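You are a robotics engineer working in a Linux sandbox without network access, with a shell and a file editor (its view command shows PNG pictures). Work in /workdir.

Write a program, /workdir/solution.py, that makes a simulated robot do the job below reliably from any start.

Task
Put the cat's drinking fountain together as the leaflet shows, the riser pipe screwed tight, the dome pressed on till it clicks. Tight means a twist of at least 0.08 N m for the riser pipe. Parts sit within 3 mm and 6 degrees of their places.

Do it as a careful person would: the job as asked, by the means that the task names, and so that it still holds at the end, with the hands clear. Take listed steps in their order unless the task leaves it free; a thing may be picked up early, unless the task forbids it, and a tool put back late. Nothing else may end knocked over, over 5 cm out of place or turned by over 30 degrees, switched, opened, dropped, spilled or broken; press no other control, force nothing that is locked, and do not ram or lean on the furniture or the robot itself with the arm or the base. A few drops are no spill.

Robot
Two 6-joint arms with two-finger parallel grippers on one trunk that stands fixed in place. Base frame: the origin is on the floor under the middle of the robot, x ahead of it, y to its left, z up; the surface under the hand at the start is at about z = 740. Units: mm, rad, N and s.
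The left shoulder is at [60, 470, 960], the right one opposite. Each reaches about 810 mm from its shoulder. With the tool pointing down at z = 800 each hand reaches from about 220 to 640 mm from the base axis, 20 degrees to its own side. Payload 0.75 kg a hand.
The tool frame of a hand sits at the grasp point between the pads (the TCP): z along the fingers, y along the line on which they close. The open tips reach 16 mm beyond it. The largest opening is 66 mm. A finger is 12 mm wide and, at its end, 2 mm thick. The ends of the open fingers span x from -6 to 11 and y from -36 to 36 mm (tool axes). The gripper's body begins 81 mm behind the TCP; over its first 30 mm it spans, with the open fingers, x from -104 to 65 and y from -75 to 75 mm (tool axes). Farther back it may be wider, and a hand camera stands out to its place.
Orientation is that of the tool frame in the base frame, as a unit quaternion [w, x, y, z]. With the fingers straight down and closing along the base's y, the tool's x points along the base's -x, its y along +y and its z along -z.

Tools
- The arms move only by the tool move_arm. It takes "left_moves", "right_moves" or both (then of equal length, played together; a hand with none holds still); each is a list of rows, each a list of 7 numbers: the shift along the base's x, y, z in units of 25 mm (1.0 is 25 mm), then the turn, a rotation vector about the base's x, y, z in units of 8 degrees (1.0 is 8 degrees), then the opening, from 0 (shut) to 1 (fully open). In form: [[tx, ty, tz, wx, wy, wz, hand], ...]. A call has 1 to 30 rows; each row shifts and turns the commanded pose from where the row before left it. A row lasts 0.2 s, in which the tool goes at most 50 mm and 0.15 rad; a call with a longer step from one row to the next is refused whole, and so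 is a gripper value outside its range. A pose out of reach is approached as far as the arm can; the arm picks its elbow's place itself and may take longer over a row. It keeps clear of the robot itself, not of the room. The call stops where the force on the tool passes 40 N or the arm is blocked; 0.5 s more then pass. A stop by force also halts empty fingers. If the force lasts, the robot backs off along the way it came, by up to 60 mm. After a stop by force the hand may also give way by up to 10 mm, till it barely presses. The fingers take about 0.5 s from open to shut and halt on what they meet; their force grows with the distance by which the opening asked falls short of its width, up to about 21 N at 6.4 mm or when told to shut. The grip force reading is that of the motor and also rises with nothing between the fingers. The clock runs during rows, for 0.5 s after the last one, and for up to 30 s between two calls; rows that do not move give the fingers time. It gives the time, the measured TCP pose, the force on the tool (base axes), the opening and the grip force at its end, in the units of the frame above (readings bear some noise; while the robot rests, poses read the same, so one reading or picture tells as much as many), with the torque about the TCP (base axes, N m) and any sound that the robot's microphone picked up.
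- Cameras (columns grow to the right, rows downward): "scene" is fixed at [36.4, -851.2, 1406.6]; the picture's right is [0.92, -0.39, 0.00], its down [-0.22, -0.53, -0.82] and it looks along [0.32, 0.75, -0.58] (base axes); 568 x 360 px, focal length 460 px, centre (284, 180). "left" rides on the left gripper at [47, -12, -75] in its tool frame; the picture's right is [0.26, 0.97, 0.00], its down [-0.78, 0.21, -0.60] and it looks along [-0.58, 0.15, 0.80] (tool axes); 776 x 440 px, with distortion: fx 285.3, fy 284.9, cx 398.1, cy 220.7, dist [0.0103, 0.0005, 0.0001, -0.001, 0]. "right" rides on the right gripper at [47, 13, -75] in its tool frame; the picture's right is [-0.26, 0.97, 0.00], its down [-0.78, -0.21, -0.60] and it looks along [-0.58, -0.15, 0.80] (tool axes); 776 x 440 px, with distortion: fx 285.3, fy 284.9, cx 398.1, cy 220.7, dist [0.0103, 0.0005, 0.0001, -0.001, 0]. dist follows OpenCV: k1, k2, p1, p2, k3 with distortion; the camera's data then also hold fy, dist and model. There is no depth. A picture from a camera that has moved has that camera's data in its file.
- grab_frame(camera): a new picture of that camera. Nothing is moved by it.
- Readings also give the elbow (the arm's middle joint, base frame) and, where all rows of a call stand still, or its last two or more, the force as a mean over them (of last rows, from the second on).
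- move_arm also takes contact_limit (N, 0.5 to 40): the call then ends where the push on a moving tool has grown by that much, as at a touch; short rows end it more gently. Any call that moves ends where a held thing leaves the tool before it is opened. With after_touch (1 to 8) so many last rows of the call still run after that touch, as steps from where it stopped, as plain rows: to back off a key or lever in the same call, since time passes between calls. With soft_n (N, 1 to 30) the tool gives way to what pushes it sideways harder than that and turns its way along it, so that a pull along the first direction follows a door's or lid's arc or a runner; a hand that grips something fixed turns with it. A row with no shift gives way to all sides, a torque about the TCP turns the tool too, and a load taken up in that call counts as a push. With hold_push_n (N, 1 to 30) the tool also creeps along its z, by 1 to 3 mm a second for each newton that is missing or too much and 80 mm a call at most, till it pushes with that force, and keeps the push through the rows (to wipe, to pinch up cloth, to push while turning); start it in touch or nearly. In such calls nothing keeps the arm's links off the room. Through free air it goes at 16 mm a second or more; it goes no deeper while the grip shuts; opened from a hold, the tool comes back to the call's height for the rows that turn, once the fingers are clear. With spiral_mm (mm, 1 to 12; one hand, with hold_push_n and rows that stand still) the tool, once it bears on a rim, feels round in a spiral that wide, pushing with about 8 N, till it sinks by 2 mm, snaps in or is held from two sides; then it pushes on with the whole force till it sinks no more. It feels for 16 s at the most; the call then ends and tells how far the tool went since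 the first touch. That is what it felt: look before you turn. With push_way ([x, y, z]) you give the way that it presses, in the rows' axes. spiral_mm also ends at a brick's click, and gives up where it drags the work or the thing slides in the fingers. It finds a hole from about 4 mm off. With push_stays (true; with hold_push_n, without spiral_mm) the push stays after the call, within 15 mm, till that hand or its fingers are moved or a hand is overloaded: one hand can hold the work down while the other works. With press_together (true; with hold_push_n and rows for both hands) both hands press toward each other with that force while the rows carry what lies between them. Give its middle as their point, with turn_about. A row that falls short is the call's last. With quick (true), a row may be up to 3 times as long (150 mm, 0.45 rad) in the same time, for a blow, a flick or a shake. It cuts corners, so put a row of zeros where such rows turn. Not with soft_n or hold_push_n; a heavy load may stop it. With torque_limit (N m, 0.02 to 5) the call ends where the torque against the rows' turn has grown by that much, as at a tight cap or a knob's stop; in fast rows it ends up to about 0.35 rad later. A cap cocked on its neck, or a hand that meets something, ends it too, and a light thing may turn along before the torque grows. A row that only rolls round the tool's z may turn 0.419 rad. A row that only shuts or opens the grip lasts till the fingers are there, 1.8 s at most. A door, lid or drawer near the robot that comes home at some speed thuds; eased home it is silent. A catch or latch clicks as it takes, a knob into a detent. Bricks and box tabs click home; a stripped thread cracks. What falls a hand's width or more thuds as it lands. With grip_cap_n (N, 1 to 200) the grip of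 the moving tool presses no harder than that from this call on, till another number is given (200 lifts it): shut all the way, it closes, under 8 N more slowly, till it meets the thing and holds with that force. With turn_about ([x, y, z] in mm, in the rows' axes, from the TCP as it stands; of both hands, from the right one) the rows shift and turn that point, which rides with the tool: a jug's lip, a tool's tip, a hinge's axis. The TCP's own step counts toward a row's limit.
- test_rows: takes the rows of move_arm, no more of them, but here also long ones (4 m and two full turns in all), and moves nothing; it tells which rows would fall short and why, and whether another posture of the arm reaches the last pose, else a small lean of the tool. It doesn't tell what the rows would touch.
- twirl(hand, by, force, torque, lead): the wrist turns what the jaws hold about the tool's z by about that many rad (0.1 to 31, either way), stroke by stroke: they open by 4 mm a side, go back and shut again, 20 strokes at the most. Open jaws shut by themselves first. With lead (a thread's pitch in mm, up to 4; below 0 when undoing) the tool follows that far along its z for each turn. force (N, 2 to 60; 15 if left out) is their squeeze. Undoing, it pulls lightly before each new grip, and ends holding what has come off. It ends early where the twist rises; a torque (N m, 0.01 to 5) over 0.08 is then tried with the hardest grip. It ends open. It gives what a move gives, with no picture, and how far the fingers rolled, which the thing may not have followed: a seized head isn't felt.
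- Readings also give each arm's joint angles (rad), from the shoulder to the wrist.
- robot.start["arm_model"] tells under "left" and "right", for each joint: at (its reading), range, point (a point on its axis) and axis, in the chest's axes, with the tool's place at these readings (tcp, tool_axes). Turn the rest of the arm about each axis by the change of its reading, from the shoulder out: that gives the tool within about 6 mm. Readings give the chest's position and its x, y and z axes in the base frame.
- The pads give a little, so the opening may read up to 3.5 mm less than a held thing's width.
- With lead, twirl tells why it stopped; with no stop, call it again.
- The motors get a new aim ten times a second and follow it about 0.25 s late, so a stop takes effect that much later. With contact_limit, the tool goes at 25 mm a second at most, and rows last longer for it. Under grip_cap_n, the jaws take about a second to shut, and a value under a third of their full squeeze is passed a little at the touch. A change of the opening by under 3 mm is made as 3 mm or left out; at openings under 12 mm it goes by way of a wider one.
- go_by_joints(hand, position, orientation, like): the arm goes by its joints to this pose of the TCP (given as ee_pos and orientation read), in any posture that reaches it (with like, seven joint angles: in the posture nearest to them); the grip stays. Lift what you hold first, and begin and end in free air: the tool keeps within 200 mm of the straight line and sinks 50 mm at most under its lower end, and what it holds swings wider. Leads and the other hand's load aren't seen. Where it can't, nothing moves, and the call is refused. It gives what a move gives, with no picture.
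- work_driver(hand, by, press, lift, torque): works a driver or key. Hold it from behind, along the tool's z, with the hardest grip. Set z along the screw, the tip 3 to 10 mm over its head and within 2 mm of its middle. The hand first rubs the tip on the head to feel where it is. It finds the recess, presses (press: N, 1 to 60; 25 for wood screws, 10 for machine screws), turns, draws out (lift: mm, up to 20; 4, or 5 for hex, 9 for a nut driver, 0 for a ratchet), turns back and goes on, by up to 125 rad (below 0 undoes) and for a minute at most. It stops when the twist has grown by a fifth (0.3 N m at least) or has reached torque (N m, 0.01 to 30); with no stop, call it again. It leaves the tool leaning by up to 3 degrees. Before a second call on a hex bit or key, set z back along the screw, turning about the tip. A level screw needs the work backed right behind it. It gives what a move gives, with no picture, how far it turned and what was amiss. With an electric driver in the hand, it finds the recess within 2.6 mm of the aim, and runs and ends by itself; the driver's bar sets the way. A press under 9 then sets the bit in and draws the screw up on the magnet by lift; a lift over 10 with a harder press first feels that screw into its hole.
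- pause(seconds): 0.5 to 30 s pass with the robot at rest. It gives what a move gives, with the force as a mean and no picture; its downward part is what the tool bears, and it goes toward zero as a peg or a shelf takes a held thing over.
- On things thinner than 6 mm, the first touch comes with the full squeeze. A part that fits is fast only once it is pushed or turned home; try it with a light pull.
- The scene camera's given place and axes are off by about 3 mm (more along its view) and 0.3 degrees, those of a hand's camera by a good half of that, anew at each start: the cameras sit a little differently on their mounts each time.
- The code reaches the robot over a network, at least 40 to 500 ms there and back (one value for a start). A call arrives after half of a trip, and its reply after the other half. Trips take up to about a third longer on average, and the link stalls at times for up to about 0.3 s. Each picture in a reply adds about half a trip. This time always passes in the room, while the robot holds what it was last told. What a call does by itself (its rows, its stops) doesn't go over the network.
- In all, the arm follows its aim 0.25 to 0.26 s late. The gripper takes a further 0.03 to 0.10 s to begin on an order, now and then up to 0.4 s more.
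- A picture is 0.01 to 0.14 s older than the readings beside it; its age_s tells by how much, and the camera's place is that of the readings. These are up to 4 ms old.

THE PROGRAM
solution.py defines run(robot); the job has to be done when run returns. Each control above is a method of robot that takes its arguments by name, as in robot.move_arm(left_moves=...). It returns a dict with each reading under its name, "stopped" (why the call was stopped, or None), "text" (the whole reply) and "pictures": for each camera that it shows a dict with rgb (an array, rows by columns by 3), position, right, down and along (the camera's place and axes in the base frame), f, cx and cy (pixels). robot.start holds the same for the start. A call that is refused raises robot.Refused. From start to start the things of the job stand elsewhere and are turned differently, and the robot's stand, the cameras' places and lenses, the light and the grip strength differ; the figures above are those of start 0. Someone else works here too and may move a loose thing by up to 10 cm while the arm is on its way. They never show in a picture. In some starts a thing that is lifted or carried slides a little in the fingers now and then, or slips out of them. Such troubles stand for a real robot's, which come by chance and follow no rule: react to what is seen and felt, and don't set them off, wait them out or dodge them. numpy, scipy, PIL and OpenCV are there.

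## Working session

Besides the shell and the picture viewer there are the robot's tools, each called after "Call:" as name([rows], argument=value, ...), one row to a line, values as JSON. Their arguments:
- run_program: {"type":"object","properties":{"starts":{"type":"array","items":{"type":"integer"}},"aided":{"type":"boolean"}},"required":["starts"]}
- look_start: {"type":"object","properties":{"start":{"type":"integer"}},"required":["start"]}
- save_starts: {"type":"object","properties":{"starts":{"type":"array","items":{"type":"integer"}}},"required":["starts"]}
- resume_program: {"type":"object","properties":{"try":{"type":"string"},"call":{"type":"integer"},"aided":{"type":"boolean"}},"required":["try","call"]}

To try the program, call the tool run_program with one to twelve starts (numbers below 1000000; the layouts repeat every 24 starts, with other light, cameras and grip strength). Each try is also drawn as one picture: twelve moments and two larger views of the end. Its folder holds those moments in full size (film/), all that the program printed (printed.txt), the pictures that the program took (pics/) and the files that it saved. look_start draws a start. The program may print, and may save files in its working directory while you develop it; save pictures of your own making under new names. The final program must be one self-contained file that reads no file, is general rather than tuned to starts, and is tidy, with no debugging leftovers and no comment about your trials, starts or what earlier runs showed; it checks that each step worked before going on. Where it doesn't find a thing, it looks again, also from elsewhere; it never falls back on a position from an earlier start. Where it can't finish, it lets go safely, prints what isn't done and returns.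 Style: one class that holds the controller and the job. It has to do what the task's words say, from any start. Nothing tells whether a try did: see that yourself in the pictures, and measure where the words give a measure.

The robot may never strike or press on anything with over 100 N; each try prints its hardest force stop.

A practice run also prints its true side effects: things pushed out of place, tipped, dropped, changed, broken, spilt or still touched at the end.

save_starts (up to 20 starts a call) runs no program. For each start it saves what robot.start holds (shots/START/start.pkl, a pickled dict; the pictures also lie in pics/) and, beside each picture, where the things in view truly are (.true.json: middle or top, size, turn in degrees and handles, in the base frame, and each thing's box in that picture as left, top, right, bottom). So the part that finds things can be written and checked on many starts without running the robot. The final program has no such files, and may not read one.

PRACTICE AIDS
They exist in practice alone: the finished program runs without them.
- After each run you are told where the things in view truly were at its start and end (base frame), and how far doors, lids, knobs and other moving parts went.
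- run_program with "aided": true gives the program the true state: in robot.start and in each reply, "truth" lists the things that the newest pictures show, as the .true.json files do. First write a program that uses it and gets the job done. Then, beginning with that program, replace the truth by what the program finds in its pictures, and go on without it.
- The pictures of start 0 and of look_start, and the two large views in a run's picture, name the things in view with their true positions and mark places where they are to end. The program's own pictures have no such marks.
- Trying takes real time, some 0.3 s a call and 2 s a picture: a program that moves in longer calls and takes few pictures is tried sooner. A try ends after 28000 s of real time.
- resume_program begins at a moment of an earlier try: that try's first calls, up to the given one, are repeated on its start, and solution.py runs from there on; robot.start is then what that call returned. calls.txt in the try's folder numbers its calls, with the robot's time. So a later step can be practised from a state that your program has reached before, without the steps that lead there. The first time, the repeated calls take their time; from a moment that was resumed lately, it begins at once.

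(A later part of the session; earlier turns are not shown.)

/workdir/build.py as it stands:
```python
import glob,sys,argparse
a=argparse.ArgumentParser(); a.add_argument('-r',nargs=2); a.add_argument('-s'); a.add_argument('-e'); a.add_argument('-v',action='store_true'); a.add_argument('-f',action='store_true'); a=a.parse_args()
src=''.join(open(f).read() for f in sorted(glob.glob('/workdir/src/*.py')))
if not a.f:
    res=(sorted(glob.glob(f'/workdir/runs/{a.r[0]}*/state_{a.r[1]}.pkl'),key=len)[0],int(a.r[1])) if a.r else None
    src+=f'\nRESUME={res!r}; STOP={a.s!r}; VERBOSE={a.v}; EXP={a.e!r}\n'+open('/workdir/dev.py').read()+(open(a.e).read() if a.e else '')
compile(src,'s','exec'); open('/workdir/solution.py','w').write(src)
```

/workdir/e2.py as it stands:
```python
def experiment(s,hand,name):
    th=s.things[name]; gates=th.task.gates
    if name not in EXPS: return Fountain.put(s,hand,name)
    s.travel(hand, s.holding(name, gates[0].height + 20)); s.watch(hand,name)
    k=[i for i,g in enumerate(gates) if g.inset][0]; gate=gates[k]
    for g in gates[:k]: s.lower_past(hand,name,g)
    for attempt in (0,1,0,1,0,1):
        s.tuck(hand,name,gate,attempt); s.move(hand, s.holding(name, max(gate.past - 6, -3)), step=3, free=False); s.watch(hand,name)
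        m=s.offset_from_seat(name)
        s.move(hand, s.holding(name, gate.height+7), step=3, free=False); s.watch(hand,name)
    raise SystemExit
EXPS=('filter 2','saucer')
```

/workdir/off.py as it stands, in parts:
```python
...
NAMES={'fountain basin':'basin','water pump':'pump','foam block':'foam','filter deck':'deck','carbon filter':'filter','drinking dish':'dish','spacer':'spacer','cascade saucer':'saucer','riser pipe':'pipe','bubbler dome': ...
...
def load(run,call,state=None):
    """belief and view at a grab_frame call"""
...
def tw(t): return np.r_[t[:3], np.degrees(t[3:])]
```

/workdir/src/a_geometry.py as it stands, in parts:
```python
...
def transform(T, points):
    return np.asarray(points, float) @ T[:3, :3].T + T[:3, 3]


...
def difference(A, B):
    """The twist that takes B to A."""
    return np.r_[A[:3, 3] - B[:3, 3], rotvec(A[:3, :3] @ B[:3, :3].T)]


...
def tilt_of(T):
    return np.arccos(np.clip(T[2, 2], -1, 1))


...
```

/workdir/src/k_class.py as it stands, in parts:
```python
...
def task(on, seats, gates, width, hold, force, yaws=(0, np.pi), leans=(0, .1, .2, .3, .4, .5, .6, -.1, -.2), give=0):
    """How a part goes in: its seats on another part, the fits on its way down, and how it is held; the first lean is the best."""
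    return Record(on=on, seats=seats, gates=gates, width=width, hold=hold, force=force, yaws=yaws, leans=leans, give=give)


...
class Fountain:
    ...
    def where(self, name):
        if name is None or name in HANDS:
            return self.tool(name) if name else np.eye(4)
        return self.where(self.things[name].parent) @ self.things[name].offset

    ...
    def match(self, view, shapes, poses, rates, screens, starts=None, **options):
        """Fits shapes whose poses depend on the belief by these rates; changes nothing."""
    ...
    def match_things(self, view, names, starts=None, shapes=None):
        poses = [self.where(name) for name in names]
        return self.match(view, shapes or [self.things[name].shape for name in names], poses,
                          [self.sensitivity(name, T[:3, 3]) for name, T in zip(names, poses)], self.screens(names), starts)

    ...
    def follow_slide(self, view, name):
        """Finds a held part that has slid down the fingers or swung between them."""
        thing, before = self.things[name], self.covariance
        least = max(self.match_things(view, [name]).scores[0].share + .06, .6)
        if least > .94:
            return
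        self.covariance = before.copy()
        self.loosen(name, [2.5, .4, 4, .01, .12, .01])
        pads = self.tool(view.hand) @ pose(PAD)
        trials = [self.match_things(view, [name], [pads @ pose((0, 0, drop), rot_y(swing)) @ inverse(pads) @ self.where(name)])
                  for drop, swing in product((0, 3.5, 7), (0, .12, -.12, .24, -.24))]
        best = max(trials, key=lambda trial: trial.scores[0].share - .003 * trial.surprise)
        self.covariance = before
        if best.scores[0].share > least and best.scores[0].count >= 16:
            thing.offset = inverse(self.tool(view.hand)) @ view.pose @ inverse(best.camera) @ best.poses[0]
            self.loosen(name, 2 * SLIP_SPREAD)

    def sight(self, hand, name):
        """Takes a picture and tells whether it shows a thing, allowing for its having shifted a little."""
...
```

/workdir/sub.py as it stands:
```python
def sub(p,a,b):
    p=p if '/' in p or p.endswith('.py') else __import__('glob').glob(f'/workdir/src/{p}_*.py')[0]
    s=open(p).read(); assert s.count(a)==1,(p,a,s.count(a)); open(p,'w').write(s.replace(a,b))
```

```bash
cd /workdir; cat > ed.py <<'E'
from sub import sub
sub('k','''        thing, before = self.things[name], self.covariance
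        least = max(self.match_things(view, [name]).scores[0].share + .06, .6)
        if least > .94:
            return
''','''        def merit(trial):
            return trial.scores[0].share * (trial.scores[0].count >= 16) - .004 * trial.surprise

        thing, before = self.things[name], self.covariance
        least = max(merit(self.match_things(view, [name])) + .05, .58)
        if least > .97:
            return
''')
sub('k','''        best = max(trials, key=lambda trial: trial.scores[0].share - .003 * trial.surprise)
        self.covariance = before
        if best.scores[0].share > least and best.scores[0].count >= 16:
''','''        best, self.covariance = max(trials, key=merit), before
        if merit(best) > least:
''')
E
python ed.py; export OMP_NUM_THREADS=1; (time python t26.py 1 30 | tail -42) 2>&1 &
cat > t28.py <<'E'
# false alarms: effect of follow_slide on ordinary pictures, against the truth
from off import *
import re,collections
rows=collections.defaultdict(list)
for d in sorted(glob.glob(f'runs/{sys.argv[1]}_*'))[int(sys.argv[2]):int(sys.argv[3])]:
    name=None
    for l in open(d+'/log.txt'):
        m=re.match(r'=== put (.*) at call',l)
        if m: name=m.group(1); seen=set()
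        elif l.startswith('===') or ' grip ' in l: name=None
        m=re.match(r'\s+\[(\d+)\] (\w+ saw|NOT SEEN)',l)
        if m and name and m.group(1) not in seen:
            seen.add(m.group(1)); call=int(m.group(1)); f,v=load(d[5:],call)
            if f.things[name].parent!=v.hand: continue
            a=f.things[name].offset.copy(); t0=time.time(); f.follow_slide(v,name); dt=time.time()-t0
            fired=f.things[name].offset is not a and not np.allclose(a,f.things[name].offset)
            rows[name.split()[0]].append((fired,dt))
            if fired:
                out=[]
                for on in (0,1):
                    g,w=load(d[5:],call); g.take_view=lambda h:w
                    if not on: g.follow_slide=lambda *a:None
                    ok=g.sight(w.hand,name); out.append((ok,g.seen.get(name),g.where(name),g.where('basin'),g.things[name].offset))
                tr=[t for t in f.truth if NAMES.get(t['name'])==name.split()[0]]; tb=[t for t in f.truth if NAMES.get(t['name'])=='basin']
                s=''
                for ok,sh,T,B,o in out:
                    s+=f' | {ok} {sh and round(sh,2)}'
                    if tr:
                        t=min(tr,key=lambda t:np.linalg.norm(T[:3,3]-t['centre'])); sp=g.things[name].shape
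                        c=transform(T,(sp.low+sp.high)/2); s+=f" err {c-t['centre']} tilt {np.degrees(tilt_of(T)):.1f}/{t['tilt']}"
                print(d[5:],call,name,tw(difference(out[1][4],out[0][4])),s,flush=True)
for k,v in rows.items(): print(k,len(v),sum(x[0] for x in v),round(np.mean([x[1] for x in v]),2))
E
python t28.py 043 6 12; wait
```

```text
043_start80 95 foam 1 [ -5.9   0.1   0.4   0.1 -12.1  -0.1]  | True 0.56 err [-0.9  5.8  0.9] tilt 11.8/12 | True 0.83 err [-3.2  6.9 -0.4] tilt 0.3/12
043_start80 403 spacer [ 0.1 -0.   0.7  0.5  3.8 -0. ]  | True 0.67 err [0.4 4.7 0.1] tilt 6.9/5 | True 0.69 err [ 0.7  5.3 -0.6] tilt 5.5/5
043_start80 457 dome [-0.2 -0.3  2.1 -0.5  2.7 -0.2]  | True 0.87 err [-0.9  4.3  1.1] tilt 0.4/1 | True 0.96 err [-0.2  4.8 -1.1] tilt 2.9/1
043_start80 459 dome [-0.2 -0.4  2.  -0.2  2.3 -0.5]  | True 0.77 err [-0.6  4.8  1.1] tilt 0.3/1 | True 0.89 err [ 0.1  5.2 -0.9] tilt 2.3/1
043_start80 461 dome [-0.2 -0.4  2.1 -0.2  2.6 -0.5]  | True 0.72 err [-0.6  4.5  0.8] tilt 0.4/1 | True 0.87 err [ 0.1  4.9 -1.2] tilt 2.4/1
043_start80 463 dome [-0.2 -0.3  2.  -0.3  2.5 -0.4]  | True 0.79 err [-0.3  4.5  0.7] tilt 0.2/1 | True 0.89 err [ 0.3  5.  -1.3] tilt 2.3/1
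043_start81 288 deck [-0.  0.  0. -0.  0.  0.]  | True 0.73 err [ 0.9 -0.  -0.7] tilt 2.0/2 | True 0.73 err [ 0.9 -0.  -0.7] tilt 2.0/2
043_start81 391 spacer [ 0.3  0.4 -1.4 -0.2 -3.9  0.4]  | True 0.78 err [ 2.   1.6 -1.5] tilt 1.2/0 | True 0.77 err [ 1.1  0.9 -0.2] tilt 2.9/0
043_start81 393 spacer [ 0.3  0.4 -1.3 -0.3 -3.7  0.4]  | True 0.71 err [ 2.7  1.9 -1.6] tilt 0.5/1 | True 0.78 err [ 1.9  1.1 -0.4] tilt 3.6/1
043_start83 95 foam 1 [-4.   0.4 -0.7 -0.7 -9.6 -0.7]  | True 0.72 err [ 2.4 -0.7 -0. ] tilt 11.8/12 | True 0.97 err [3.2 0.6 0.2] tilt 2.4/12
043_start83 117 foam 2 [-0.7  0.5  4.2  0.1  3.2  0.1]  | True 0.86 err [3.  0.  2.9] tilt 2.0/1 | True 1.0 err [ 2.4 -1.6 -1.2] tilt 1.2/1
043_start83 121 foam 2 [-0.8  1.   3.6 -0.   3.   0.1]  | True 0.91 err [ 2.7 -0.4  2.6] tilt 11.6/13 | True 1.0 err [ 2.9 -1.6 -1.2] tilt 14.6/13
043_start83 149 pipe [-0.  -0.1  0.1  0.1  0.1 -0. ]  | True 0.84 err [ 3.2 -0.2  1.2] tilt 0.5/1 | True 0.82 err [ 3.2 -0.1  1.1] tilt 0.6/1
043_start83 230 deck [-0.   0.   0.2  0.   0.  -0.1]  | True 0.78 err [ 2.8 -1.   0.5] tilt 0.3/0 | True 0.78 err [ 2.8 -1.1  0.3] tilt 0.3/0
043_start83 331 dish [ 0.   0.3  7.2 -0.  -0.   0.1]  | False None err [3.4 0.8 7.5] tilt 0.5/1 | True 0.84 err [3.1 0.8 0.1] tilt 0.4/1
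043_start83 333 dish [ 0.1  0.3  7.2 -0.1 -0.1  0. ]  | False None err [2.9 0.8 7.2] tilt 0.3/1 | True 0.87 err [ 2.6  0.9 -0.1] tilt 0.4/1
043_start83 335 dish [ 0.   0.2  7.2 -0.  -0.1  0. ]  | False None err [2.8 0.2 7. ] tilt 0.3/1 | True 0.89 err [ 2.6  0.2 -0.2] tilt 0.3/1
043_start83 337 dish [ 0.2  0.1  7.2 -0.2 -0.1 -0. ]  | False None err [2.9 0.8 6.4] tilt 0.2/1 | True 0.89 err [ 2.6  0.7 -0.8] tilt 0.4/1
043_start76 144 pipe [0, 0, 4, 0, 0, 0] [ 0.2  0.  -2.3  0.1 -0.3  0. ] 0.96 0.95
043_start77 101 foam 2 [0, 0, 7, 0, 0, 0] [ 1.3 -0.1 -3.8  0.  -2.9 -0.1] 0.95 1.0
043_start77 101 foam 2 [4, 0, 1, 0, 0, 0] [-2.1 -0.   2.6  0.1 -0.6 -0.1] 1.0 1.0
043_start77 101 foam 2 [0, 0, 0, 0, -0.12, 0] [ 2.5 -0.   0.2  0.   6.8 -0. ] 1.0 1.0
043_start77 101 foam 2 [1, 0, 3, 0, 0.25, 0] [ -4.4  -0.   -3.8  -0.  -14.3  -0.1] 0.89 1.0
043_start85 70 foam 1 [4, 0, 1, 0, 0, 0] [-0.4  0.2  1.7  0.   1.8  0.1] 1.0 1.0
043_start85 70 foam 1 [1, 0, 3, 0, -0.25, 0] [-0.4  0.2  1.7  0.1  1.8  0. ] 1.0 1.0
043_start79 97 foam 1 [1, 0, 3, 0, -0.25, 0] [-0.4  0.1  1.8  0.3  1.9 -0. ] 1.0 1.0
filter ..... ..... ..... 
dome ..... ..... ..... ..... 
pipe ..... W.... ..... ..... 
deck ..... 
saucer ..... ..... ..... ..... ..... 
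spacer ..... ..... ..... ..... ..... 
dish ..... ..... 
pump ..... 
foam .WWWW ..W.W ..... ..... ....W 

real	2m16.932s
user	1m55.452s
sys	0m0.539s
043_start83 341 dish [ 0.3  0.1  7.2 -0.3 -0.1 -0. ]  | False None err [ 3.5 -0.   6.4] tilt 6.5/7 | True 0.87 err [ 3.1  0.6 -0.7] tilt 6.7/7
043_start83 346 dish [ 0.1  0.2  7.2 -0.2 -0.1 -0. ]  | False None err [3.4 0.2 6.7] tilt 0.1/1 | True 0.9 err [ 3.2  0.3 -0.5] tilt 0.2/1
043_start83 348 dish [-0.   0.2  7.2 -0.2 -0.1 -0.1]  | False None err [ 3.2 -0.   7.2] tilt 0.3/1 | True 0.87 err [ 3.1  0.2 -0. ] tilt 0.5/1
043_start83 350 dish [-1.8 -3.   7.5  4.   0.9  0.8]  | True 0.54 err [ 1.  -0.   7.2] tilt 3.6/0 | True 0.9 err [ 3.9  0.3 -0.3] tilt 0.5/0
043_start83 355 dish [-1.6 -2.5  5.4  2.3 -1.3 -1.2]  | True 0.56 err [ 0.4 -0.2  6.3] tilt 1.6/3 | True 0.77 err [ 3.  -0.5  1.1] tilt 2.0/3
043_start83 379 dish [-1.3 -0.4  1.6  0.8 -0.2 -0.3]  | True 0.73 err [ 2.7 -1.2  1.1] tilt 0.5/0 | True 0.85 err [ 3.8 -0.1 -0.2] tilt 0.4/0
043_start83 381 dish [-0.7 -0.5  1.4  0.6 -0.3 -0.4]  | True 0.71 err [ 2.5 -0.7  1.2] tilt 0.3/1 | True 0.87 err [ 3.4 -0.2 -0. ] tilt 0.8/1
043_start83 403 spacer [-0.2 -0.3  1.7 -0.3  4.9 -0. ]  | True 0.78 err [ 2.8  0.3 -0.4] tilt 0.6/3 | True 0.84 err [ 3.5  1.1 -2.2] tilt 4.3/3
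043_start83 410 spacer [-0.1 -0.3  1.7 -0.4  5.1 -0.1]  | True 0.82 err [ 3.1  1.  -0.3] tilt 0.8/3 | True 0.88 err [ 3.9  1.8 -2. ] tilt 4.3/3
043_start84 438 dome [-0.  -0.1  0.1  0.1  0.  -0.1]  | True 0.82 err [ 6.8  0.5 -0.3] tilt 0.5/2 | True 0.86 err [ 6.9  0.5 -0.3] tilt 0.4/2
043_start85 97 foam 2 [-0.3  0.2  1.1 -1.   0.8 -0.6]  | True 0.97 err [-5.8 -0.7 -0.2] tilt 3.2/11 | True 0.97 err [-5.7 -0.3 -1.2] tilt 3.4/11
043_start85 102 foam 2 [-0.2  0.2  0.3 -0.3  0.1 -0.3]  | True 0.74 err [-5.6  1.2 -0.6] tilt 8.7/8 | True 0.74 err [-5.7  1.3 -1. ] tilt 8.7/8
043_start85 107 foam 2 [ 4.7  0.8  0.4 -1.6 10.4 -0.9]  | True 0.56 err [-6.   1.4 -2.7] tilt 11.8/28 | True 0.97 err [-6.6 -0.1 -1.4] tilt 22.2/28
043_start85 117 foam 2 [ 0.1  0.2  0.  -0.3  0.3 -0.2]  | True 0.83 err [-6.2  0.3 -1.2] tilt 19.2/27 | True 0.83 err [-6.3  0.2 -1.3] tilt 19.5/27
043_start85 122 foam 2 [ -4.7   0.1  -1.4  -0.4 -11.3  -0.3]  | True 0.77 err [-6.3 -1.  -1. ] tilt 0.7/6 | True 0.82 err [-6.1  0.8 -0.6] tilt 11.7/6
043_start85 528 spacer [ 0.3 -0.2  0.5  0.5  4.8 -0. ]  | True 0.75 err [-4.2 -0.8 -0.3] tilt 5.1/8 | True 0.72 err [-3.9 -0.3 -1. ] tilt 9.9/8
043_start85 557 saucer [ 0.3  0.2  0.2 -0.6  1.6 -0.1]  | True 0.76 err [-4.7 -0.7  1.6] tilt 6.4/9 | True 0.89 err [-4.8 -0.8  1.3] tilt 8.0/9
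pump 18 0 0.23
foam 42 9 0.1
pipe 26 1 0.18
deck 48 2 0.91
filter 64 0 0.26
dish 59 11 0.82
spacer 39 6 0.5
saucer 35 1 0.53
dome 26 5 0.24
```

```bash
cd /workdir; cat > ed.py <<'E'
from sub import sub
sub('k','''        least = max(merit(self.match_things(view, [name])) + .05, .58)
        if least > .97:
''','''        least = max(merit(self.match_things(view, [name])) + .1, .58)
        if least > .97 or thing.task.give:
''')
sub('k','"""Finds a held part that has slid down the fingers or swung between them."""','"""Finds a held, firm part that has slid down the fingers or swung between them."""')
E
python ed.py; export OMP_NUM_THREADS=1; (python t26.py 1 30 | grep -v foam | tail -22) 2>&1 &
python t28.py 043 0 12 | grep -v 'start83 3.. dish'; wait
```

```text
043_start82 130 pipe [0, 0, 4, 0, 0, 0] [ 0.3  0.1 -2.5  0.2 -0.4 -0. ] 0.95 0.96
043_start76 144 pipe [0, 0, 4, 0, 0, 0] [ 0.2  0.  -2.3  0.1 -0.3  0. ] 0.96 0.95
043_start80 389 spacer [0, 0, 0, 0, -0.12, 0] [ 0.3 -0.1  0.6  0.4  5.1 -0.1] 0.69 0.76
043_start79 437 dome [0, 0, 0, 0, 0.12, 0] [-0.5  0.   0.   0.4 -5.3  0.1] 0.86 0.92
043_start75 371 spacer [0, 0, 0, 0, -0.12, 0] [ 0.1 -0.1  0.4 -0.1  2.2  0. ] 0.84 0.8
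filter ..... ..... ..... 
dome ..... ..... ...W. ..... 
pipe W.... W.... ..... ..... 
deck ..... 
saucer ..... ..... ..... ..... ..... 
spacer ..... ..... ...W. ..... ...W. 
dish ..... ..... 
pump ..... 
043_start74 359 spacer [-0.1  0.   0.3 -0.   0.  -0.1]  | True 0.87 err [-0.9 -2.7 -0.6] tilt 2.6/2 | True 0.87 err [-0.8 -2.6 -0.9] tilt 2.6/2
043_start76 462 saucer [ 0.3  0.1  0.1 -0.1  1.7  0.8]  | True 0.77 err [ 2.1 -0.4  0.5] tilt 6.7/9 | True 0.88 err [ 2.  -0.4  0.3] tilt 8.4/9
043_start77 371 spacer [-0.2 -0.2  1.3  0.4  3.6 -0. ]  | True 0.76 err [ 4.1 -0.9 -0.3] tilt 6.2/6 | True 0.84 err [ 4.6 -0.1 -1.6] tilt 4.4/6
043_start78 402 saucer [ 0.  -0.  -0.2  0.1  0.2 -0.8]  | True 0.87 err [ 1.6  0.5 -0. ] tilt 7.2/8 | True 0.87 err [1.6 0.5 0.1] tilt 7.4/8
043_start80 459 dome [-0.2 -0.4  2.  -0.2  2.3 -0.5]  | True 0.77 err [-0.6  4.8  1.1] tilt 0.3/1 | True 0.89 err [ 0.1  5.2 -0.9] tilt 2.3/1
043_start80 461 dome [-0.2 -0.4  2.1 -0.2  2.6 -0.5]  | True 0.72 err [-0.6  4.5  0.8] tilt 0.4/1 | True 0.87 err [ 0.1  4.9 -1.2] tilt 2.4/1
043_start80 463 dome [-0.2 -0.3  2.  -0.3  2.5 -0.4]  | True 0.79 err [-0.3  4.5  0.7] tilt 0.2/1 | True 0.89 err [ 0.3  5.  -1.3] tilt 2.3/1
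043_start81 288 deck [-0.  0.  0. -0.  0.  0.]  | True 0.73 err [ 0.9 -0.  -0.7] tilt 2.0/2 | True 0.73 err [ 0.9 -0.  -0.7] tilt 2.0/2
043_start85 557 saucer [ 0.3  0.2  0.2 -0.6  1.6 -0.1]  | True 0.76 err [-4.7 -0.7  1.6] tilt 6.4/9 | True 0.89 err [-4.8 -0.8  1.3] tilt 8.0/9
pump 36 0 0.11
foam 80 0 0.03
pipe 52 0 0.07
deck 106 1 0.74
filter 104 0 0.12
dish 111 11 0.64
spacer 75 2 0.47
saucer 85 3 0.26
dome 47 3 0.1
```

```bash
cd /workdir; python build.py && tail -5 solution.py && grep -n "^RESUME\|^STOP\|^EXP\|^VERBOSE" solution.py
```

```text
    f.checkpoint('end')
    for a in f.arms.values(): print(a.error*np.r_[[1000]*12,1,1,1,[1000]*3,1,1,1,[1000]*3],(a.lead*1000).T.ravel())
    st=dict(robot.start); st['pictures']={c:{a:b for a,b in p.items() if a!='rgb'} for c,p in st.get('pictures',{}).items()}
    pickle.dump((st,f.robot.log),open('log.pkl','wb'))
    sys.stdout=real; print('done up to',f.done[-1:])
1542:RESUME=None; STOP=None; VERBOSE=False; EXP=None
```

Call:
run_program(starts=[86,87,88,89,90,91,92,93,94,95,96,97], aided=true)

```text
start 86: the program ran to its end; ended at 1001 s after 461 calls; force stops 0; side effects: none; picture: runs/045_start86/film.png
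truly, at the start (base frame, mm): fountain basin middle [553.0, -74.0, 771.0], turned -110.0 degrees; water pump middle [491.0, 121.0, 764.0], turned -79.0 degrees; foam block middle [279.0, 172.0, 755.0], turned 104.0 degrees; foam block middle [424.0, 101.0, 759.0], turned -81.0 degrees; filter deck middle [604.0, 210.0, 752.0], turned -87.0 degrees; carbon filter middle [449.0, 296.0, 751.0], turned -90.0 degrees; carbon filter middle [483.0, 206.0, 751.0], turned 14.0 degrees; drinking dish middle [600.0, -373.0, 757.0], turned -90.0 degrees; spacer middle [469.0, -408.0, 755.0], turned 31.0 degrees; cascade saucer middle [448.0, -301.0, 753.0], turned -90.0 degrees; riser pipe middle [423.0, -395.0, 791.0], turned -90.0 degrees; bubbler dome middle [445.0, -465.0, 755.0], turned -90.0 degrees; dish tray middle [535.0, -373.0, 749.0], turned -90.0 degrees; filter tray middle [537.0, 207.0, 745.0], turned -87.0 degrees
truly, at the end (base frame, mm): fountain basin middle [309.0, 2.0, 771.0], turned -88.0 degrees; filter deck middle [310.0, 2.0, 790.0], turned -88.0 degrees; carbon filter middle [311.0, -53.0, 794.0], turned -88.0 degrees; carbon filter middle [308.0, 58.0, 794.0], turned -88.0 degrees; drinking dish middle [310.0, 3.0, 809.0], turned -88.0 degrees; cascade saucer middle [309.0, 2.0, 853.0], turned -58.0 degrees; riser pipe middle [309.0, 2.0, 826.0], turned 168.0 degrees; bubbler dome middle [310.0, 2.0, 874.0], turned -29.0 degrees; dish tray middle [535.0, -373.0, 749.0], turned -90.0 degrees; filter tray middle [531.0, 226.0, 745.0], turned -93.0 degrees
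done up to ['dome']

start 87: the program ran to its end; ended at 810 s after 432 calls; force stops 0; side effects: none; picture: runs/045_start87/film.png
truly, at the start (base frame, mm): fountain basin middle [522.0, 12.0, 771.0], turned -177.0 degrees; water pump middle [485.0, 224.0, 764.0], turned -82.0 degrees; foam block middle [311.0, 284.0, 755.0], turned -5.0 degrees; foam block middle [417.0, 207.0, 759.0], turned -84.0 degrees; filter deck middle [603.0, 307.0, 752.0], turned -90.0 degrees; carbon filter middle [370.0, 467.0, 747.0], turned -73.0 degrees; carbon filter middle [452.0, 323.0, 751.0], turned -87.0 degrees; drinking dish middle [600.0, -273.0, 757.0], turned -90.0 degrees; spacer middle [483.0, -303.0, 755.0], turned -90.0 degrees; cascade saucer middle [448.0, -201.0, 753.0], turned -90.0 degrees; riser pipe middle [423.0, -295.0, 791.0], turned -90.0 degrees; bubbler dome middle [445.0, -365.0, 755.0], turned -90.0 degrees; filter tray middle [535.0, 307.0, 745.0], turned -90.0 degrees; dish tray middle [535.0, -273.0, 749.0], turned -90.0 degrees
truly, at the end (base frame, mm): fountain basin middle [318.0, -6.0, 771.0], turned -177.0 degrees; filter deck middle [319.0, -5.0, 790.0], turned -177.0 degrees; carbon filter middle [263.0, -8.0, 794.0], turned -177.0 degrees; carbon filter middle [374.0, -2.0, 794.0], turned -177.0 degrees; drinking dish middle [319.0, -5.0, 809.0], turned 3.0 degrees; spacer middle [319.0, -5.0, 833.0], turned -48.0 degrees; cascade saucer middle [318.0, -5.0, 853.0], turned -57.0 degrees; riser pipe middle [319.0, -5.0, 826.0], turned 140.0 degrees; bubbler dome middle [319.0, -5.0, 874.0], turned -88.0 degrees; filter tray middle [535.0, 307.0, 745.0], turned -90.0 degrees; dish tray middle [535.0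, -273.0, 749.0], turned -90.0 degrees
done up to ['dome']

start 88: the program ran to its end; ended at 869 s after 433 calls; force stops 0; side effects: none; picture: runs/045_start88/film.png
truly, at the start (base frame, mm): fountain basin middle [521.0, 12.0, 771.0], turned 82.0 degrees; water pump middle [485.0, 224.0, 764.0], turned -82.0 degrees; foam block middle [281.0, 257.0, 755.0], turned 134.0 degrees; foam block middle [417.0, 207.0, 759.0], turned -84.0 degrees; filter deck middle [603.0, 307.0, 752.0], turned -90.0 degrees; carbon filter middle [452.0, 400.0, 751.0], turned -93.0 degrees; carbon filter middle [447.0, 313.0, 751.0], turned -154.0 degrees; drinking dish middle [608.0, -292.0, 757.0], turned -93.0 degrees; spacer middle [254.0, -240.0, 751.0], turned 155.0 degrees; cascade saucer middle [460.0, -212.0, 753.0], turned -93.0 degrees; riser pipe middle [430.0, -304.0, 791.0], turned -93.0 degrees; bubbler dome middle [448.0, -375.0, 755.0], turned -93.0 degrees; dish tray middle [543.0, -288.0, 749.0], turned -93.0 degrees; filter tray middle [535.0, 307.0, 745.0], turned -90.0 degrees
truly, at the end (base frame, mm): fountain basin middle [315.0, 5.0, 771.0], turned 82.0 degrees; filter deck middle [315.0, 6.0, 790.0], turned -98.0 degrees; carbon filter middle [308.0, -49.0, 793.0], turned -98.0 degrees; carbon filter middle [322.0, 60.0, 794.0], turned -98.0 degrees; drinking dish middle [316.0, 6.0, 809.0], turned -98.0 degrees; cascade saucer middle [316.0, 6.0, 853.0], turned -68.0 degrees; riser pipe middle [315.0, 5.0, 826.0], turned 122.0 degrees; bubbler dome middle [315.0, 5.0, 874.0], turned -76.0 degrees; filter tray middle [535.0, 307.0, 745.0], turned -90.0 degrees; dish tray middle [543.0, -288.0, 749.0], turned -93.0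 degrees
done up to ['dome']

start 89: the program ran to its end; ended at 802 s after 448 calls; force stops 0; side effects: none; picture: runs/045_start89/film.png
truly, at the start (base frame, mm): fountain basin middle [542.0, -70.0, 771.0], turned 176.0 degrees; water pump middle [485.0, 124.0, 764.0], turned -82.0 degrees; foam block middle [324.0, 205.0, 755.0], turned -54.0 degrees; foam block middle [417.0, 107.0, 759.0], turned -84.0 degrees; filter deck middle [603.0, 207.0, 752.0], turned -90.0 degrees; carbon filter middle [452.0, 300.0, 751.0], turned -93.0 degrees; carbon filter middle [446.0, 211.0, 751.0], turned 18.0 degrees; drinking dish middle [600.0, -373.0, 757.0], turned -90.0 degrees; spacer middle [463.0, -381.0, 755.0], turned -93.0 degrees; cascade saucer middle [448.0, -301.0, 753.0], turned -90.0 degrees; riser pipe middle [423.0, -395.0, 791.0], turned -90.0 degrees; bubbler dome middle [445.0, -465.0, 755.0], turned -90.0 degrees; dish tray middle [535.0, -373.0, 749.0], turned -90.0 degrees; filter tray middle [535.0, 207.0, 745.0], turned -90.0 degrees
truly, at the end (base frame, mm): fountain basin middle [349.0, -11.0, 771.0], turned 165.0 degrees; filter deck middle [350.0, -11.0, 790.0], turned 165.0 degrees; carbon filter middle [296.0, 4.0, 794.0], turned 165.0 degrees; carbon filter middle [404.0, -24.0, 794.0], turned -15.0 degrees; drinking dish middle [350.0, -10.0, 809.0], turned -15.0 degrees; spacer middle [350.0, -11.0, 833.0], turned -47.0 degrees; cascade saucer middle [350.0, -12.0, 853.0], turned -51.0 degrees; riser pipe middle [350.0, -11.0, 826.0], turned 134.0 degrees; bubbler dome middle [350.0, -11.0, 874.0], turned -103.0 degrees; dish tray middle [535.0, -373.0, 749.0], turned -90.0 degrees; filter tray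 middle [535.0, 207.0, 745.0], turned -90.0 degrees
done up to ['dome']

start 90: the program ran to its end; ended at 902 s after 417 calls; force stops 0; side effects: none; picture: runs/045_start90/film.png
truly, at the start (base frame, mm): fountain basin middle [535.0, 17.0, 771.0], turned 83.0 degrees; water pump middle [485.0, 224.0, 764.0], turned -82.0 degrees; foam block middle [362.0, 320.0, 755.0], turned 97.0 degrees; foam block middle [417.0, 207.0, 759.0], turned -84.0 degrees; filter deck middle [603.0, 307.0, 752.0], turned -90.0 degrees; carbon filter middle [452.0, 400.0, 751.0], turned -93.0 degrees; carbon filter middle [452.0, 323.0, 751.0], turned -87.0 degrees; drinking dish middle [600.0, -273.0, 757.0], turned -90.0 degrees; spacer middle [483.0, -303.0, 755.0], turned -90.0 degrees; cascade saucer middle [448.0, -201.0, 753.0], turned -90.0 degrees; riser pipe middle [423.0, -295.0, 791.0], turned -90.0 degrees; bubbler dome middle [445.0, -365.0, 755.0], turned -90.0 degrees; filter tray middle [535.0, 307.0, 745.0], turned -90.0 degrees; dish tray middle [535.0, -273.0, 749.0], turned -90.0 degrees
truly, at the end (base frame, mm): fountain basin middle [312.0, -3.0, 771.0], turned 84.0 degrees; filter deck middle [312.0, -3.0, 790.0], turned -97.0 degrees; carbon filter middle [305.0, -58.0, 794.0], turned -97.0 degrees; carbon filter middle [318.0, 52.0, 794.0], turned -97.0 degrees; drinking dish middle [312.0, -2.0, 809.0], turned -96.0 degrees; cascade saucer middle [312.0, -4.0, 853.0], turned -66.0 degrees; riser pipe middle [312.0, -3.0, 826.0], turned 119.0 degrees; bubbler dome middle [312.0, -3.0, 874.0], turned -95.0 degrees; filter tray middle [535.0, 307.0, 745.0], turned -90.0 degrees; dish tray middle [535.0, -273.0, 749.0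], turned -90.0 degrees
done up to ['dome']

start 91: the program ran to its end; ended at 772 s after 426 calls; force stops 0; side effects: none; picture: runs/045_start91/film.png
truly, at the start (base frame, mm): fountain basin middle [531.0, -96.0, 771.0], turned -97.0 degrees; water pump middle [485.0, 124.0, 764.0], turned -82.0 degrees; foam block middle [417.0, 157.0, 759.0], turned -96.0 degrees; foam block middle [417.0, 107.0, 759.0], turned -84.0 degrees; filter deck middle [603.0, 207.0, 752.0], turned -90.0 degrees; carbon filter middle [452.0, 300.0, 751.0], turned -93.0 degrees; carbon filter middle [295.0, 149.0, 747.0], turned 167.0 degrees; drinking dish middle [600.0, -373.0, 757.0], turned -90.0 degrees; spacer middle [483.0, -403.0, 755.0], turned -90.0 degrees; cascade saucer middle [448.0, -301.0, 753.0], turned -90.0 degrees; riser pipe middle [423.0, -395.0, 791.0], turned -90.0 degrees; bubbler dome middle [445.0, -465.0, 755.0], turned -90.0 degrees; filter tray middle [535.0, 207.0, 745.0], turned -90.0 degrees; dish tray middle [535.0, -373.0, 749.0], turned -90.0 degrees
truly, at the end (base frame, mm): fountain basin middle [289.0, -26.0, 771.0], turned -97.0 degrees; filter deck middle [289.0, -25.0, 790.0], turned -97.0 degrees; carbon filter middle [296.0, 30.0, 794.0], turned 83.0 degrees; carbon filter middle [282.0, -80.0, 794.0], turned 83.0 degrees; drinking dish middle [289.0, -25.0, 809.0], turned -97.0 degrees; spacer middle [289.0, -26.0, 833.0], turned -32.0 degrees; cascade saucer middle [289.0, -26.0, 853.0], turned -36.0 degrees; riser pipe middle [289.0, -25.0, 826.0], turned 127.0 degrees; bubbler dome middle [289.0, -25.0, 874.0], turned -96.0 degrees; dish tray middle [535.0, -373.0, 749.0], turned -90.0 degrees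; filter tray middle [535.0, 207.0, 745.0], turned -90.0 degrees
done up to ['dome']

start 92: the program ran to its end; ended at 986 s after 496 calls; force stops 0; side effects: none; picture: runs/045_start92/film.png
truly, at the start (base frame, mm): fountain basin middle [526.0, -66.0, 771.0], turned -77.0 degrees; water pump middle [477.0, 124.0, 764.0], turned -83.0 degrees; foam block middle [422.0, 164.0, 759.0], turned -143.0 degrees; foam block middle [409.0, 107.0, 759.0], turned -85.0 degrees; filter deck middle [596.0, 205.0, 752.0], turned -91.0 degrees; carbon filter middle [445.0, 300.0, 751.0], turned -94.0 degrees; carbon filter middle [445.0, 223.0, 751.0], turned -88.0 degrees; drinking dish middle [610.0, -388.0, 757.0], turned -93.0 degrees; spacer middle [251.0, -370.0, 751.0], turned -150.0 degrees; cascade saucer middle [461.0, -309.0, 753.0], turned -93.0 degrees; riser pipe middle [432.0, -402.0, 791.0], turned -93.0 degrees; bubbler dome middle [450.0, -473.0, 755.0], turned -93.0 degrees; filter tray middle [528.0, 206.0, 745.0], turned -91.0 degrees
truly, at the end (base frame, mm): fountain basin middle [299.0, -14.0, 771.0], turned -38.0 degrees; filter deck middle [299.0, -13.0, 790.0], turned 142.0 degrees; carbon filter middle [256.0, 22.0, 794.0], turned 142.0 degrees; carbon filter middle [342.0, -47.0, 794.0], turned 142.0 degrees; drinking dish middle [299.0, -13.0, 809.0], turned -38.0 degrees; spacer middle [299.0, -14.0, 833.0], turned -101.0 degrees; cascade saucer middle [299.0, -14.0, 853.0], turned -46.0 degrees; riser pipe middle [299.0, -13.0, 826.0], turned 141.0 degrees; bubbler dome middle [299.0, -13.0, 874.0], turned -104.0 degrees; dish tray middle [545.0, -385.0, 749.0], turned -93.0 degrees; filter tray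 middle [528.0, 206.0, 745.0], turned -91.0 degrees
done up to ['dome']

start 93: the program ran to its end; ended at 876 s after 442 calls; force stops 0; side effects: none; picture: runs/045_start93/film.png
truly, at the start (base frame, mm): fountain basin middle [568.0, 107.0, 771.0], turned -155.0 degrees; water pump middle [488.0, 302.0, 764.0], turned -81.0 degrees; foam block middle [347.0, 363.0, 755.0], turned 32.0 degrees; foam block middle [420.0, 284.0, 759.0], turned -83.0 degrees; filter deck middle [604.0, 388.0, 752.0], turned -89.0 degrees; carbon filter middle [451.0, 477.0, 751.0], turned -92.0 degrees; carbon filter middle [452.0, 400.0, 751.0], turned -86.0 degrees; drinking dish middle [600.0, -173.0, 757.0], turned -90.0 degrees; spacer middle [483.0, -203.0, 755.0], turned -90.0 degrees; cascade saucer middle [448.0, -101.0, 753.0], turned -90.0 degrees; riser pipe middle [423.0, -195.0, 791.0], turned -90.0 degrees; bubbler dome middle [445.0, -265.0, 755.0], turned -90.0 degrees; filter tray middle [536.0, 386.0, 745.0], turned -89.0 degrees; dish tray middle [535.0, -173.0, 749.0], turned -90.0 degrees
truly, at the end (base frame, mm): fountain basin middle [312.0, 8.0, 771.0], turned -133.0 degrees; filter deck middle [313.0, 9.0, 790.0], turned -133.0 degrees; carbon filter middle [350.0, 50.0, 794.0], turned -132.0 degrees; carbon filter middle [275.0, -32.0, 794.0], turned -132.0 degrees; drinking dish middle [313.0, 9.0, 809.0], turned -133.0 degrees; spacer middle [313.0, 9.0, 833.0], turned -71.0 degrees; cascade saucer middle [313.0, 9.0, 853.0], turned -65.0 degrees; riser pipe middle [312.0, 9.0, 826.0], turned 136.0 degrees; bubbler dome middle [312.0, 9.0, 874.0], turned -84.0 degrees; filter tray middle [536.0, 386.0, 745.0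], turned -89.0 degrees; dish tray middle [535.0, -173.0, 749.0], turned -90.0 degrees
done up to ['dome']

start 94: the program ran to its end; ended at 897 s after 397 calls; force stops 0; side effects: none; picture: runs/045_start94/film.png
truly, at the start (base frame, mm): fountain basin middle [552.0, -64.0, 771.0], turned -6.0 degrees; water pump middle [485.0, 92.0, 764.0], turned -82.0 degrees; foam block middle [287.0, 167.0, 755.0], turned 19.0 degrees; foam block middle [416.0, 75.0, 759.0], turned -84.0 degrees; filter deck middle [603.0, 174.0, 752.0], turned -90.0 degrees; carbon filter middle [452.0, 268.0, 751.0], turned -93.0 degrees; carbon filter middle [472.0, 187.0, 751.0], turned 80.0 degrees; drinking dish middle [605.0, -391.0, 757.0], turned -92.0 degrees; spacer middle [249.0, -404.0, 751.0], turned -1.0 degrees; cascade saucer middle [455.0, -314.0, 753.0], turned -92.0 degrees; riser pipe middle [427.0, -408.0, 791.0], turned -92.0 degrees; bubbler dome middle [447.0, -478.0, 755.0], turned -92.0 degrees; dish tray middle [540.0, -389.0, 749.0], turned -92.0 degrees; filter tray middle [535.0, 175.0, 745.0], turned -90.0 degrees
truly, at the end (base frame, mm): fountain basin middle [313.0, -27.0, 771.0], turned -16.0 degrees; filter deck middle [314.0, -28.0, 790.0], turned 164.0 degrees; carbon filter middle [261.0, -12.0, 794.0], turned 164.0 degrees; carbon filter middle [367.0, -42.0, 794.0], turned -16.0 degrees; drinking dish middle [314.0, -28.0, 809.0], turned -16.0 degrees; spacer middle [249.0, -404.0, 751.0], turned -1.0 degrees; cascade saucer middle [455.0, -314.0, 753.0], turned -92.0 degrees; riser pipe middle [313.0, -27.0, 826.0], turned 140.0 degrees; bubbler dome middle [447.0, -478.0, 755.0], turned -92.0 degrees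; dish tray middle [540.0, -389.0, 749.0], turned -92.0 degrees; filter tray middle [535.0, 175.0, 745.0], turned -90.0 degrees
done up to ['dish']

start 95: the program ran to its end; ended at 891 s after 426 calls; force stops 0; side effects: none; picture: runs/045_start95/film.png
truly, at the start (base frame, mm): fountain basin middle [528.0, 27.0, 771.0], turned 103.0 degrees; water pump middle [485.0, 224.0, 764.0], turned -82.0 degrees; foam block middle [323.0, 281.0, 755.0], turned -37.0 degrees; foam block middle [417.0, 207.0, 759.0], turned -84.0 degrees; filter deck middle [603.0, 307.0, 752.0], turned -90.0 degrees; carbon filter middle [452.0, 400.0, 751.0], turned -93.0 degrees; carbon filter middle [452.0, 323.0, 751.0], turned -87.0 degrees; drinking dish middle [607.0, -283.0, 757.0], turned -89.0 degrees; spacer middle [484.0, -283.0, 755.0], turned -178.0 degrees; cascade saucer middle [454.0, -214.0, 753.0], turned -89.0 degrees; riser pipe middle [430.0, -308.0, 791.0], turned -89.0 degrees; bubbler dome middle [453.0, -378.0, 755.0], turned -89.0 degrees; filter tray middle [535.0, 307.0, 745.0], turned -90.0 degrees; dish tray middle [542.0, -284.0, 749.0], turned -89.0 degrees
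truly, at the end (base frame, mm): fountain basin middle [324.0, 2.0, 771.0], turned 94.0 degrees; filter deck middle [325.0, 3.0, 790.0], turned -85.0 degrees; carbon filter middle [320.0, 58.0, 794.0], turned 94.0 degrees; carbon filter middle [329.0, -53.0, 794.0], turned -85.0 degrees; drinking dish middle [325.0, 3.0, 809.0], turned -86.0 degrees; spacer middle [325.0, 2.0, 833.0], turned -154.0 degrees; cascade saucer middle [325.0, 1.0, 853.0], turned -52.0 degrees; riser pipe middle [325.0, 2.0, 826.0], turned 121.0 degrees; bubbler dome middle [325.0, 2.0, 874.0], turned -119.0 degrees; filter tray middle [535.0, 307.0, 745.0], turned -90.0 degrees; dish tray middle [542.0, -284.0, 749.0], turned -89.0 degrees
done up to ['dome']

start 96: the program ran to its end; ended at 872 s after 433 calls; force stops 0; side effects: none; picture: runs/045_start96/film.png
truly, at the start (base frame, mm): fountain basin middle [585.0, -87.0, 771.0], turned 80.0 degrees; water pump middle [485.0, 124.0, 764.0], turned -82.0 degrees; foam block middle [426.0, 218.0, 759.0], turned 63.0 degrees; foam block middle [417.0, 107.0, 759.0], turned -84.0 degrees; filter deck middle [603.0, 207.0, 752.0], turned -90.0 degrees; carbon filter middle [452.0, 300.0, 751.0], turned -93.0 degrees; carbon filter middle [273.0, 160.0, 747.0], turned 143.0 degrees; drinking dish middle [600.0, -373.0, 757.0], turned -90.0 degrees; spacer middle [325.0, -378.0, 751.0], turned 77.0 degrees; cascade saucer middle [448.0, -301.0, 753.0], turned -90.0 degrees; riser pipe middle [423.0, -395.0, 791.0], turned -90.0 degrees; bubbler dome middle [445.0, -465.0, 755.0], turned -90.0 degrees; dish tray middle [535.0, -373.0, 749.0], turned -90.0 degrees; filter tray middle [535.0, 207.0, 745.0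], turned -90.0 degrees; fountain leaflet middle [810.0, -88.0, 873.0], turned -91.0 degrees
truly, at the end (base frame, mm): fountain basin middle [284.0, -27.0, 771.0], turned 81.0 degrees; filter deck middle [284.0, -26.0, 790.0], turned -99.0 degrees; carbon filter middle [275.0, -81.0, 794.0], turned -99.0 degrees; carbon filter middle [293.0, 29.0, 794.0], turned 81.0 degrees; drinking dish middle [285.0, -26.0, 809.0], turned -99.0 degrees; spacer middle [284.0, -27.0, 833.0], turned 139.0 degrees; cascade saucer middle [284.0, -27.0, 853.0], turned -39.0 degrees; riser pipe middle [284.0, -27.0, 826.0], turned 144.0 degrees; bubbler dome middle [284.0, -27.0, 874.0], turned -93.0 degrees; dish tray middle [535.0, -373.0, 749.0], turned -90.0 degrees; filter tray middle [535.0, 207.0, 745.0], turned -90.0 degrees
done up to ['dome']

start 97: the program ran to its end; ended at 1004 s after 482 calls; force stops 0; side effects: none; picture: runs/045_start97/film.png
truly, at the start (base frame, mm): fountain basin middle [538.0, -28.0, 771.0], turned -173.0 degrees; water pump middle [535.0, 174.0, 764.0], turned -82.0 degrees; foam block middle [323.0, 194.0, 755.0], turned -2.0 degrees; foam block middle [467.0, 157.0, 759.0], turned -84.0 degrees; filter deck middle [653.0, 257.0, 752.0], turned -90.0 degrees; carbon filter middle [502.0, 350.0, 751.0], turned -93.0 degrees; carbon filter middle [502.0, 273.0, 751.0], turned -87.0 degrees; drinking dish middle [660.0, -343.0, 757.0], turned -92.0 degrees; spacer middle [353.0, -323.0, 751.0], turned 94.0 degrees; cascade saucer middle [511.0, -265.0, 753.0], turned -92.0 degrees; riser pipe middle [483.0, -358.0, 791.0], turned -92.0 degrees; bubbler dome middle [502.0, -429.0, 755.0], turned -92.0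 degrees; filter tray middle [585.0, 257.0, 745.0], turned -90.0 degrees; dish tray middle [596.0, -340.0, 749.0], turned -92.0 degrees
truly, at the end (base frame, mm): fountain basin middle [353.0, -9.0, 771.0], turned -174.0 degrees; drinking dish middle [354.0, -8.0, 809.0], turned 6.0 degrees; cascade saucer middle [354.0, -8.0, 853.0], turned -53.0 degrees; riser pipe middle [354.0, -8.0, 826.0], turned 134.0 degrees; bubbler dome middle [354.0, -8.0, 874.0], turned -81.0 degrees; dish tray middle [596.0, -340.0, 749.0], turned -92.0 degrees; filter tray middle [585.0, 257.0, 745.0], turned -90.0 degrees
done up to ['dome']
```

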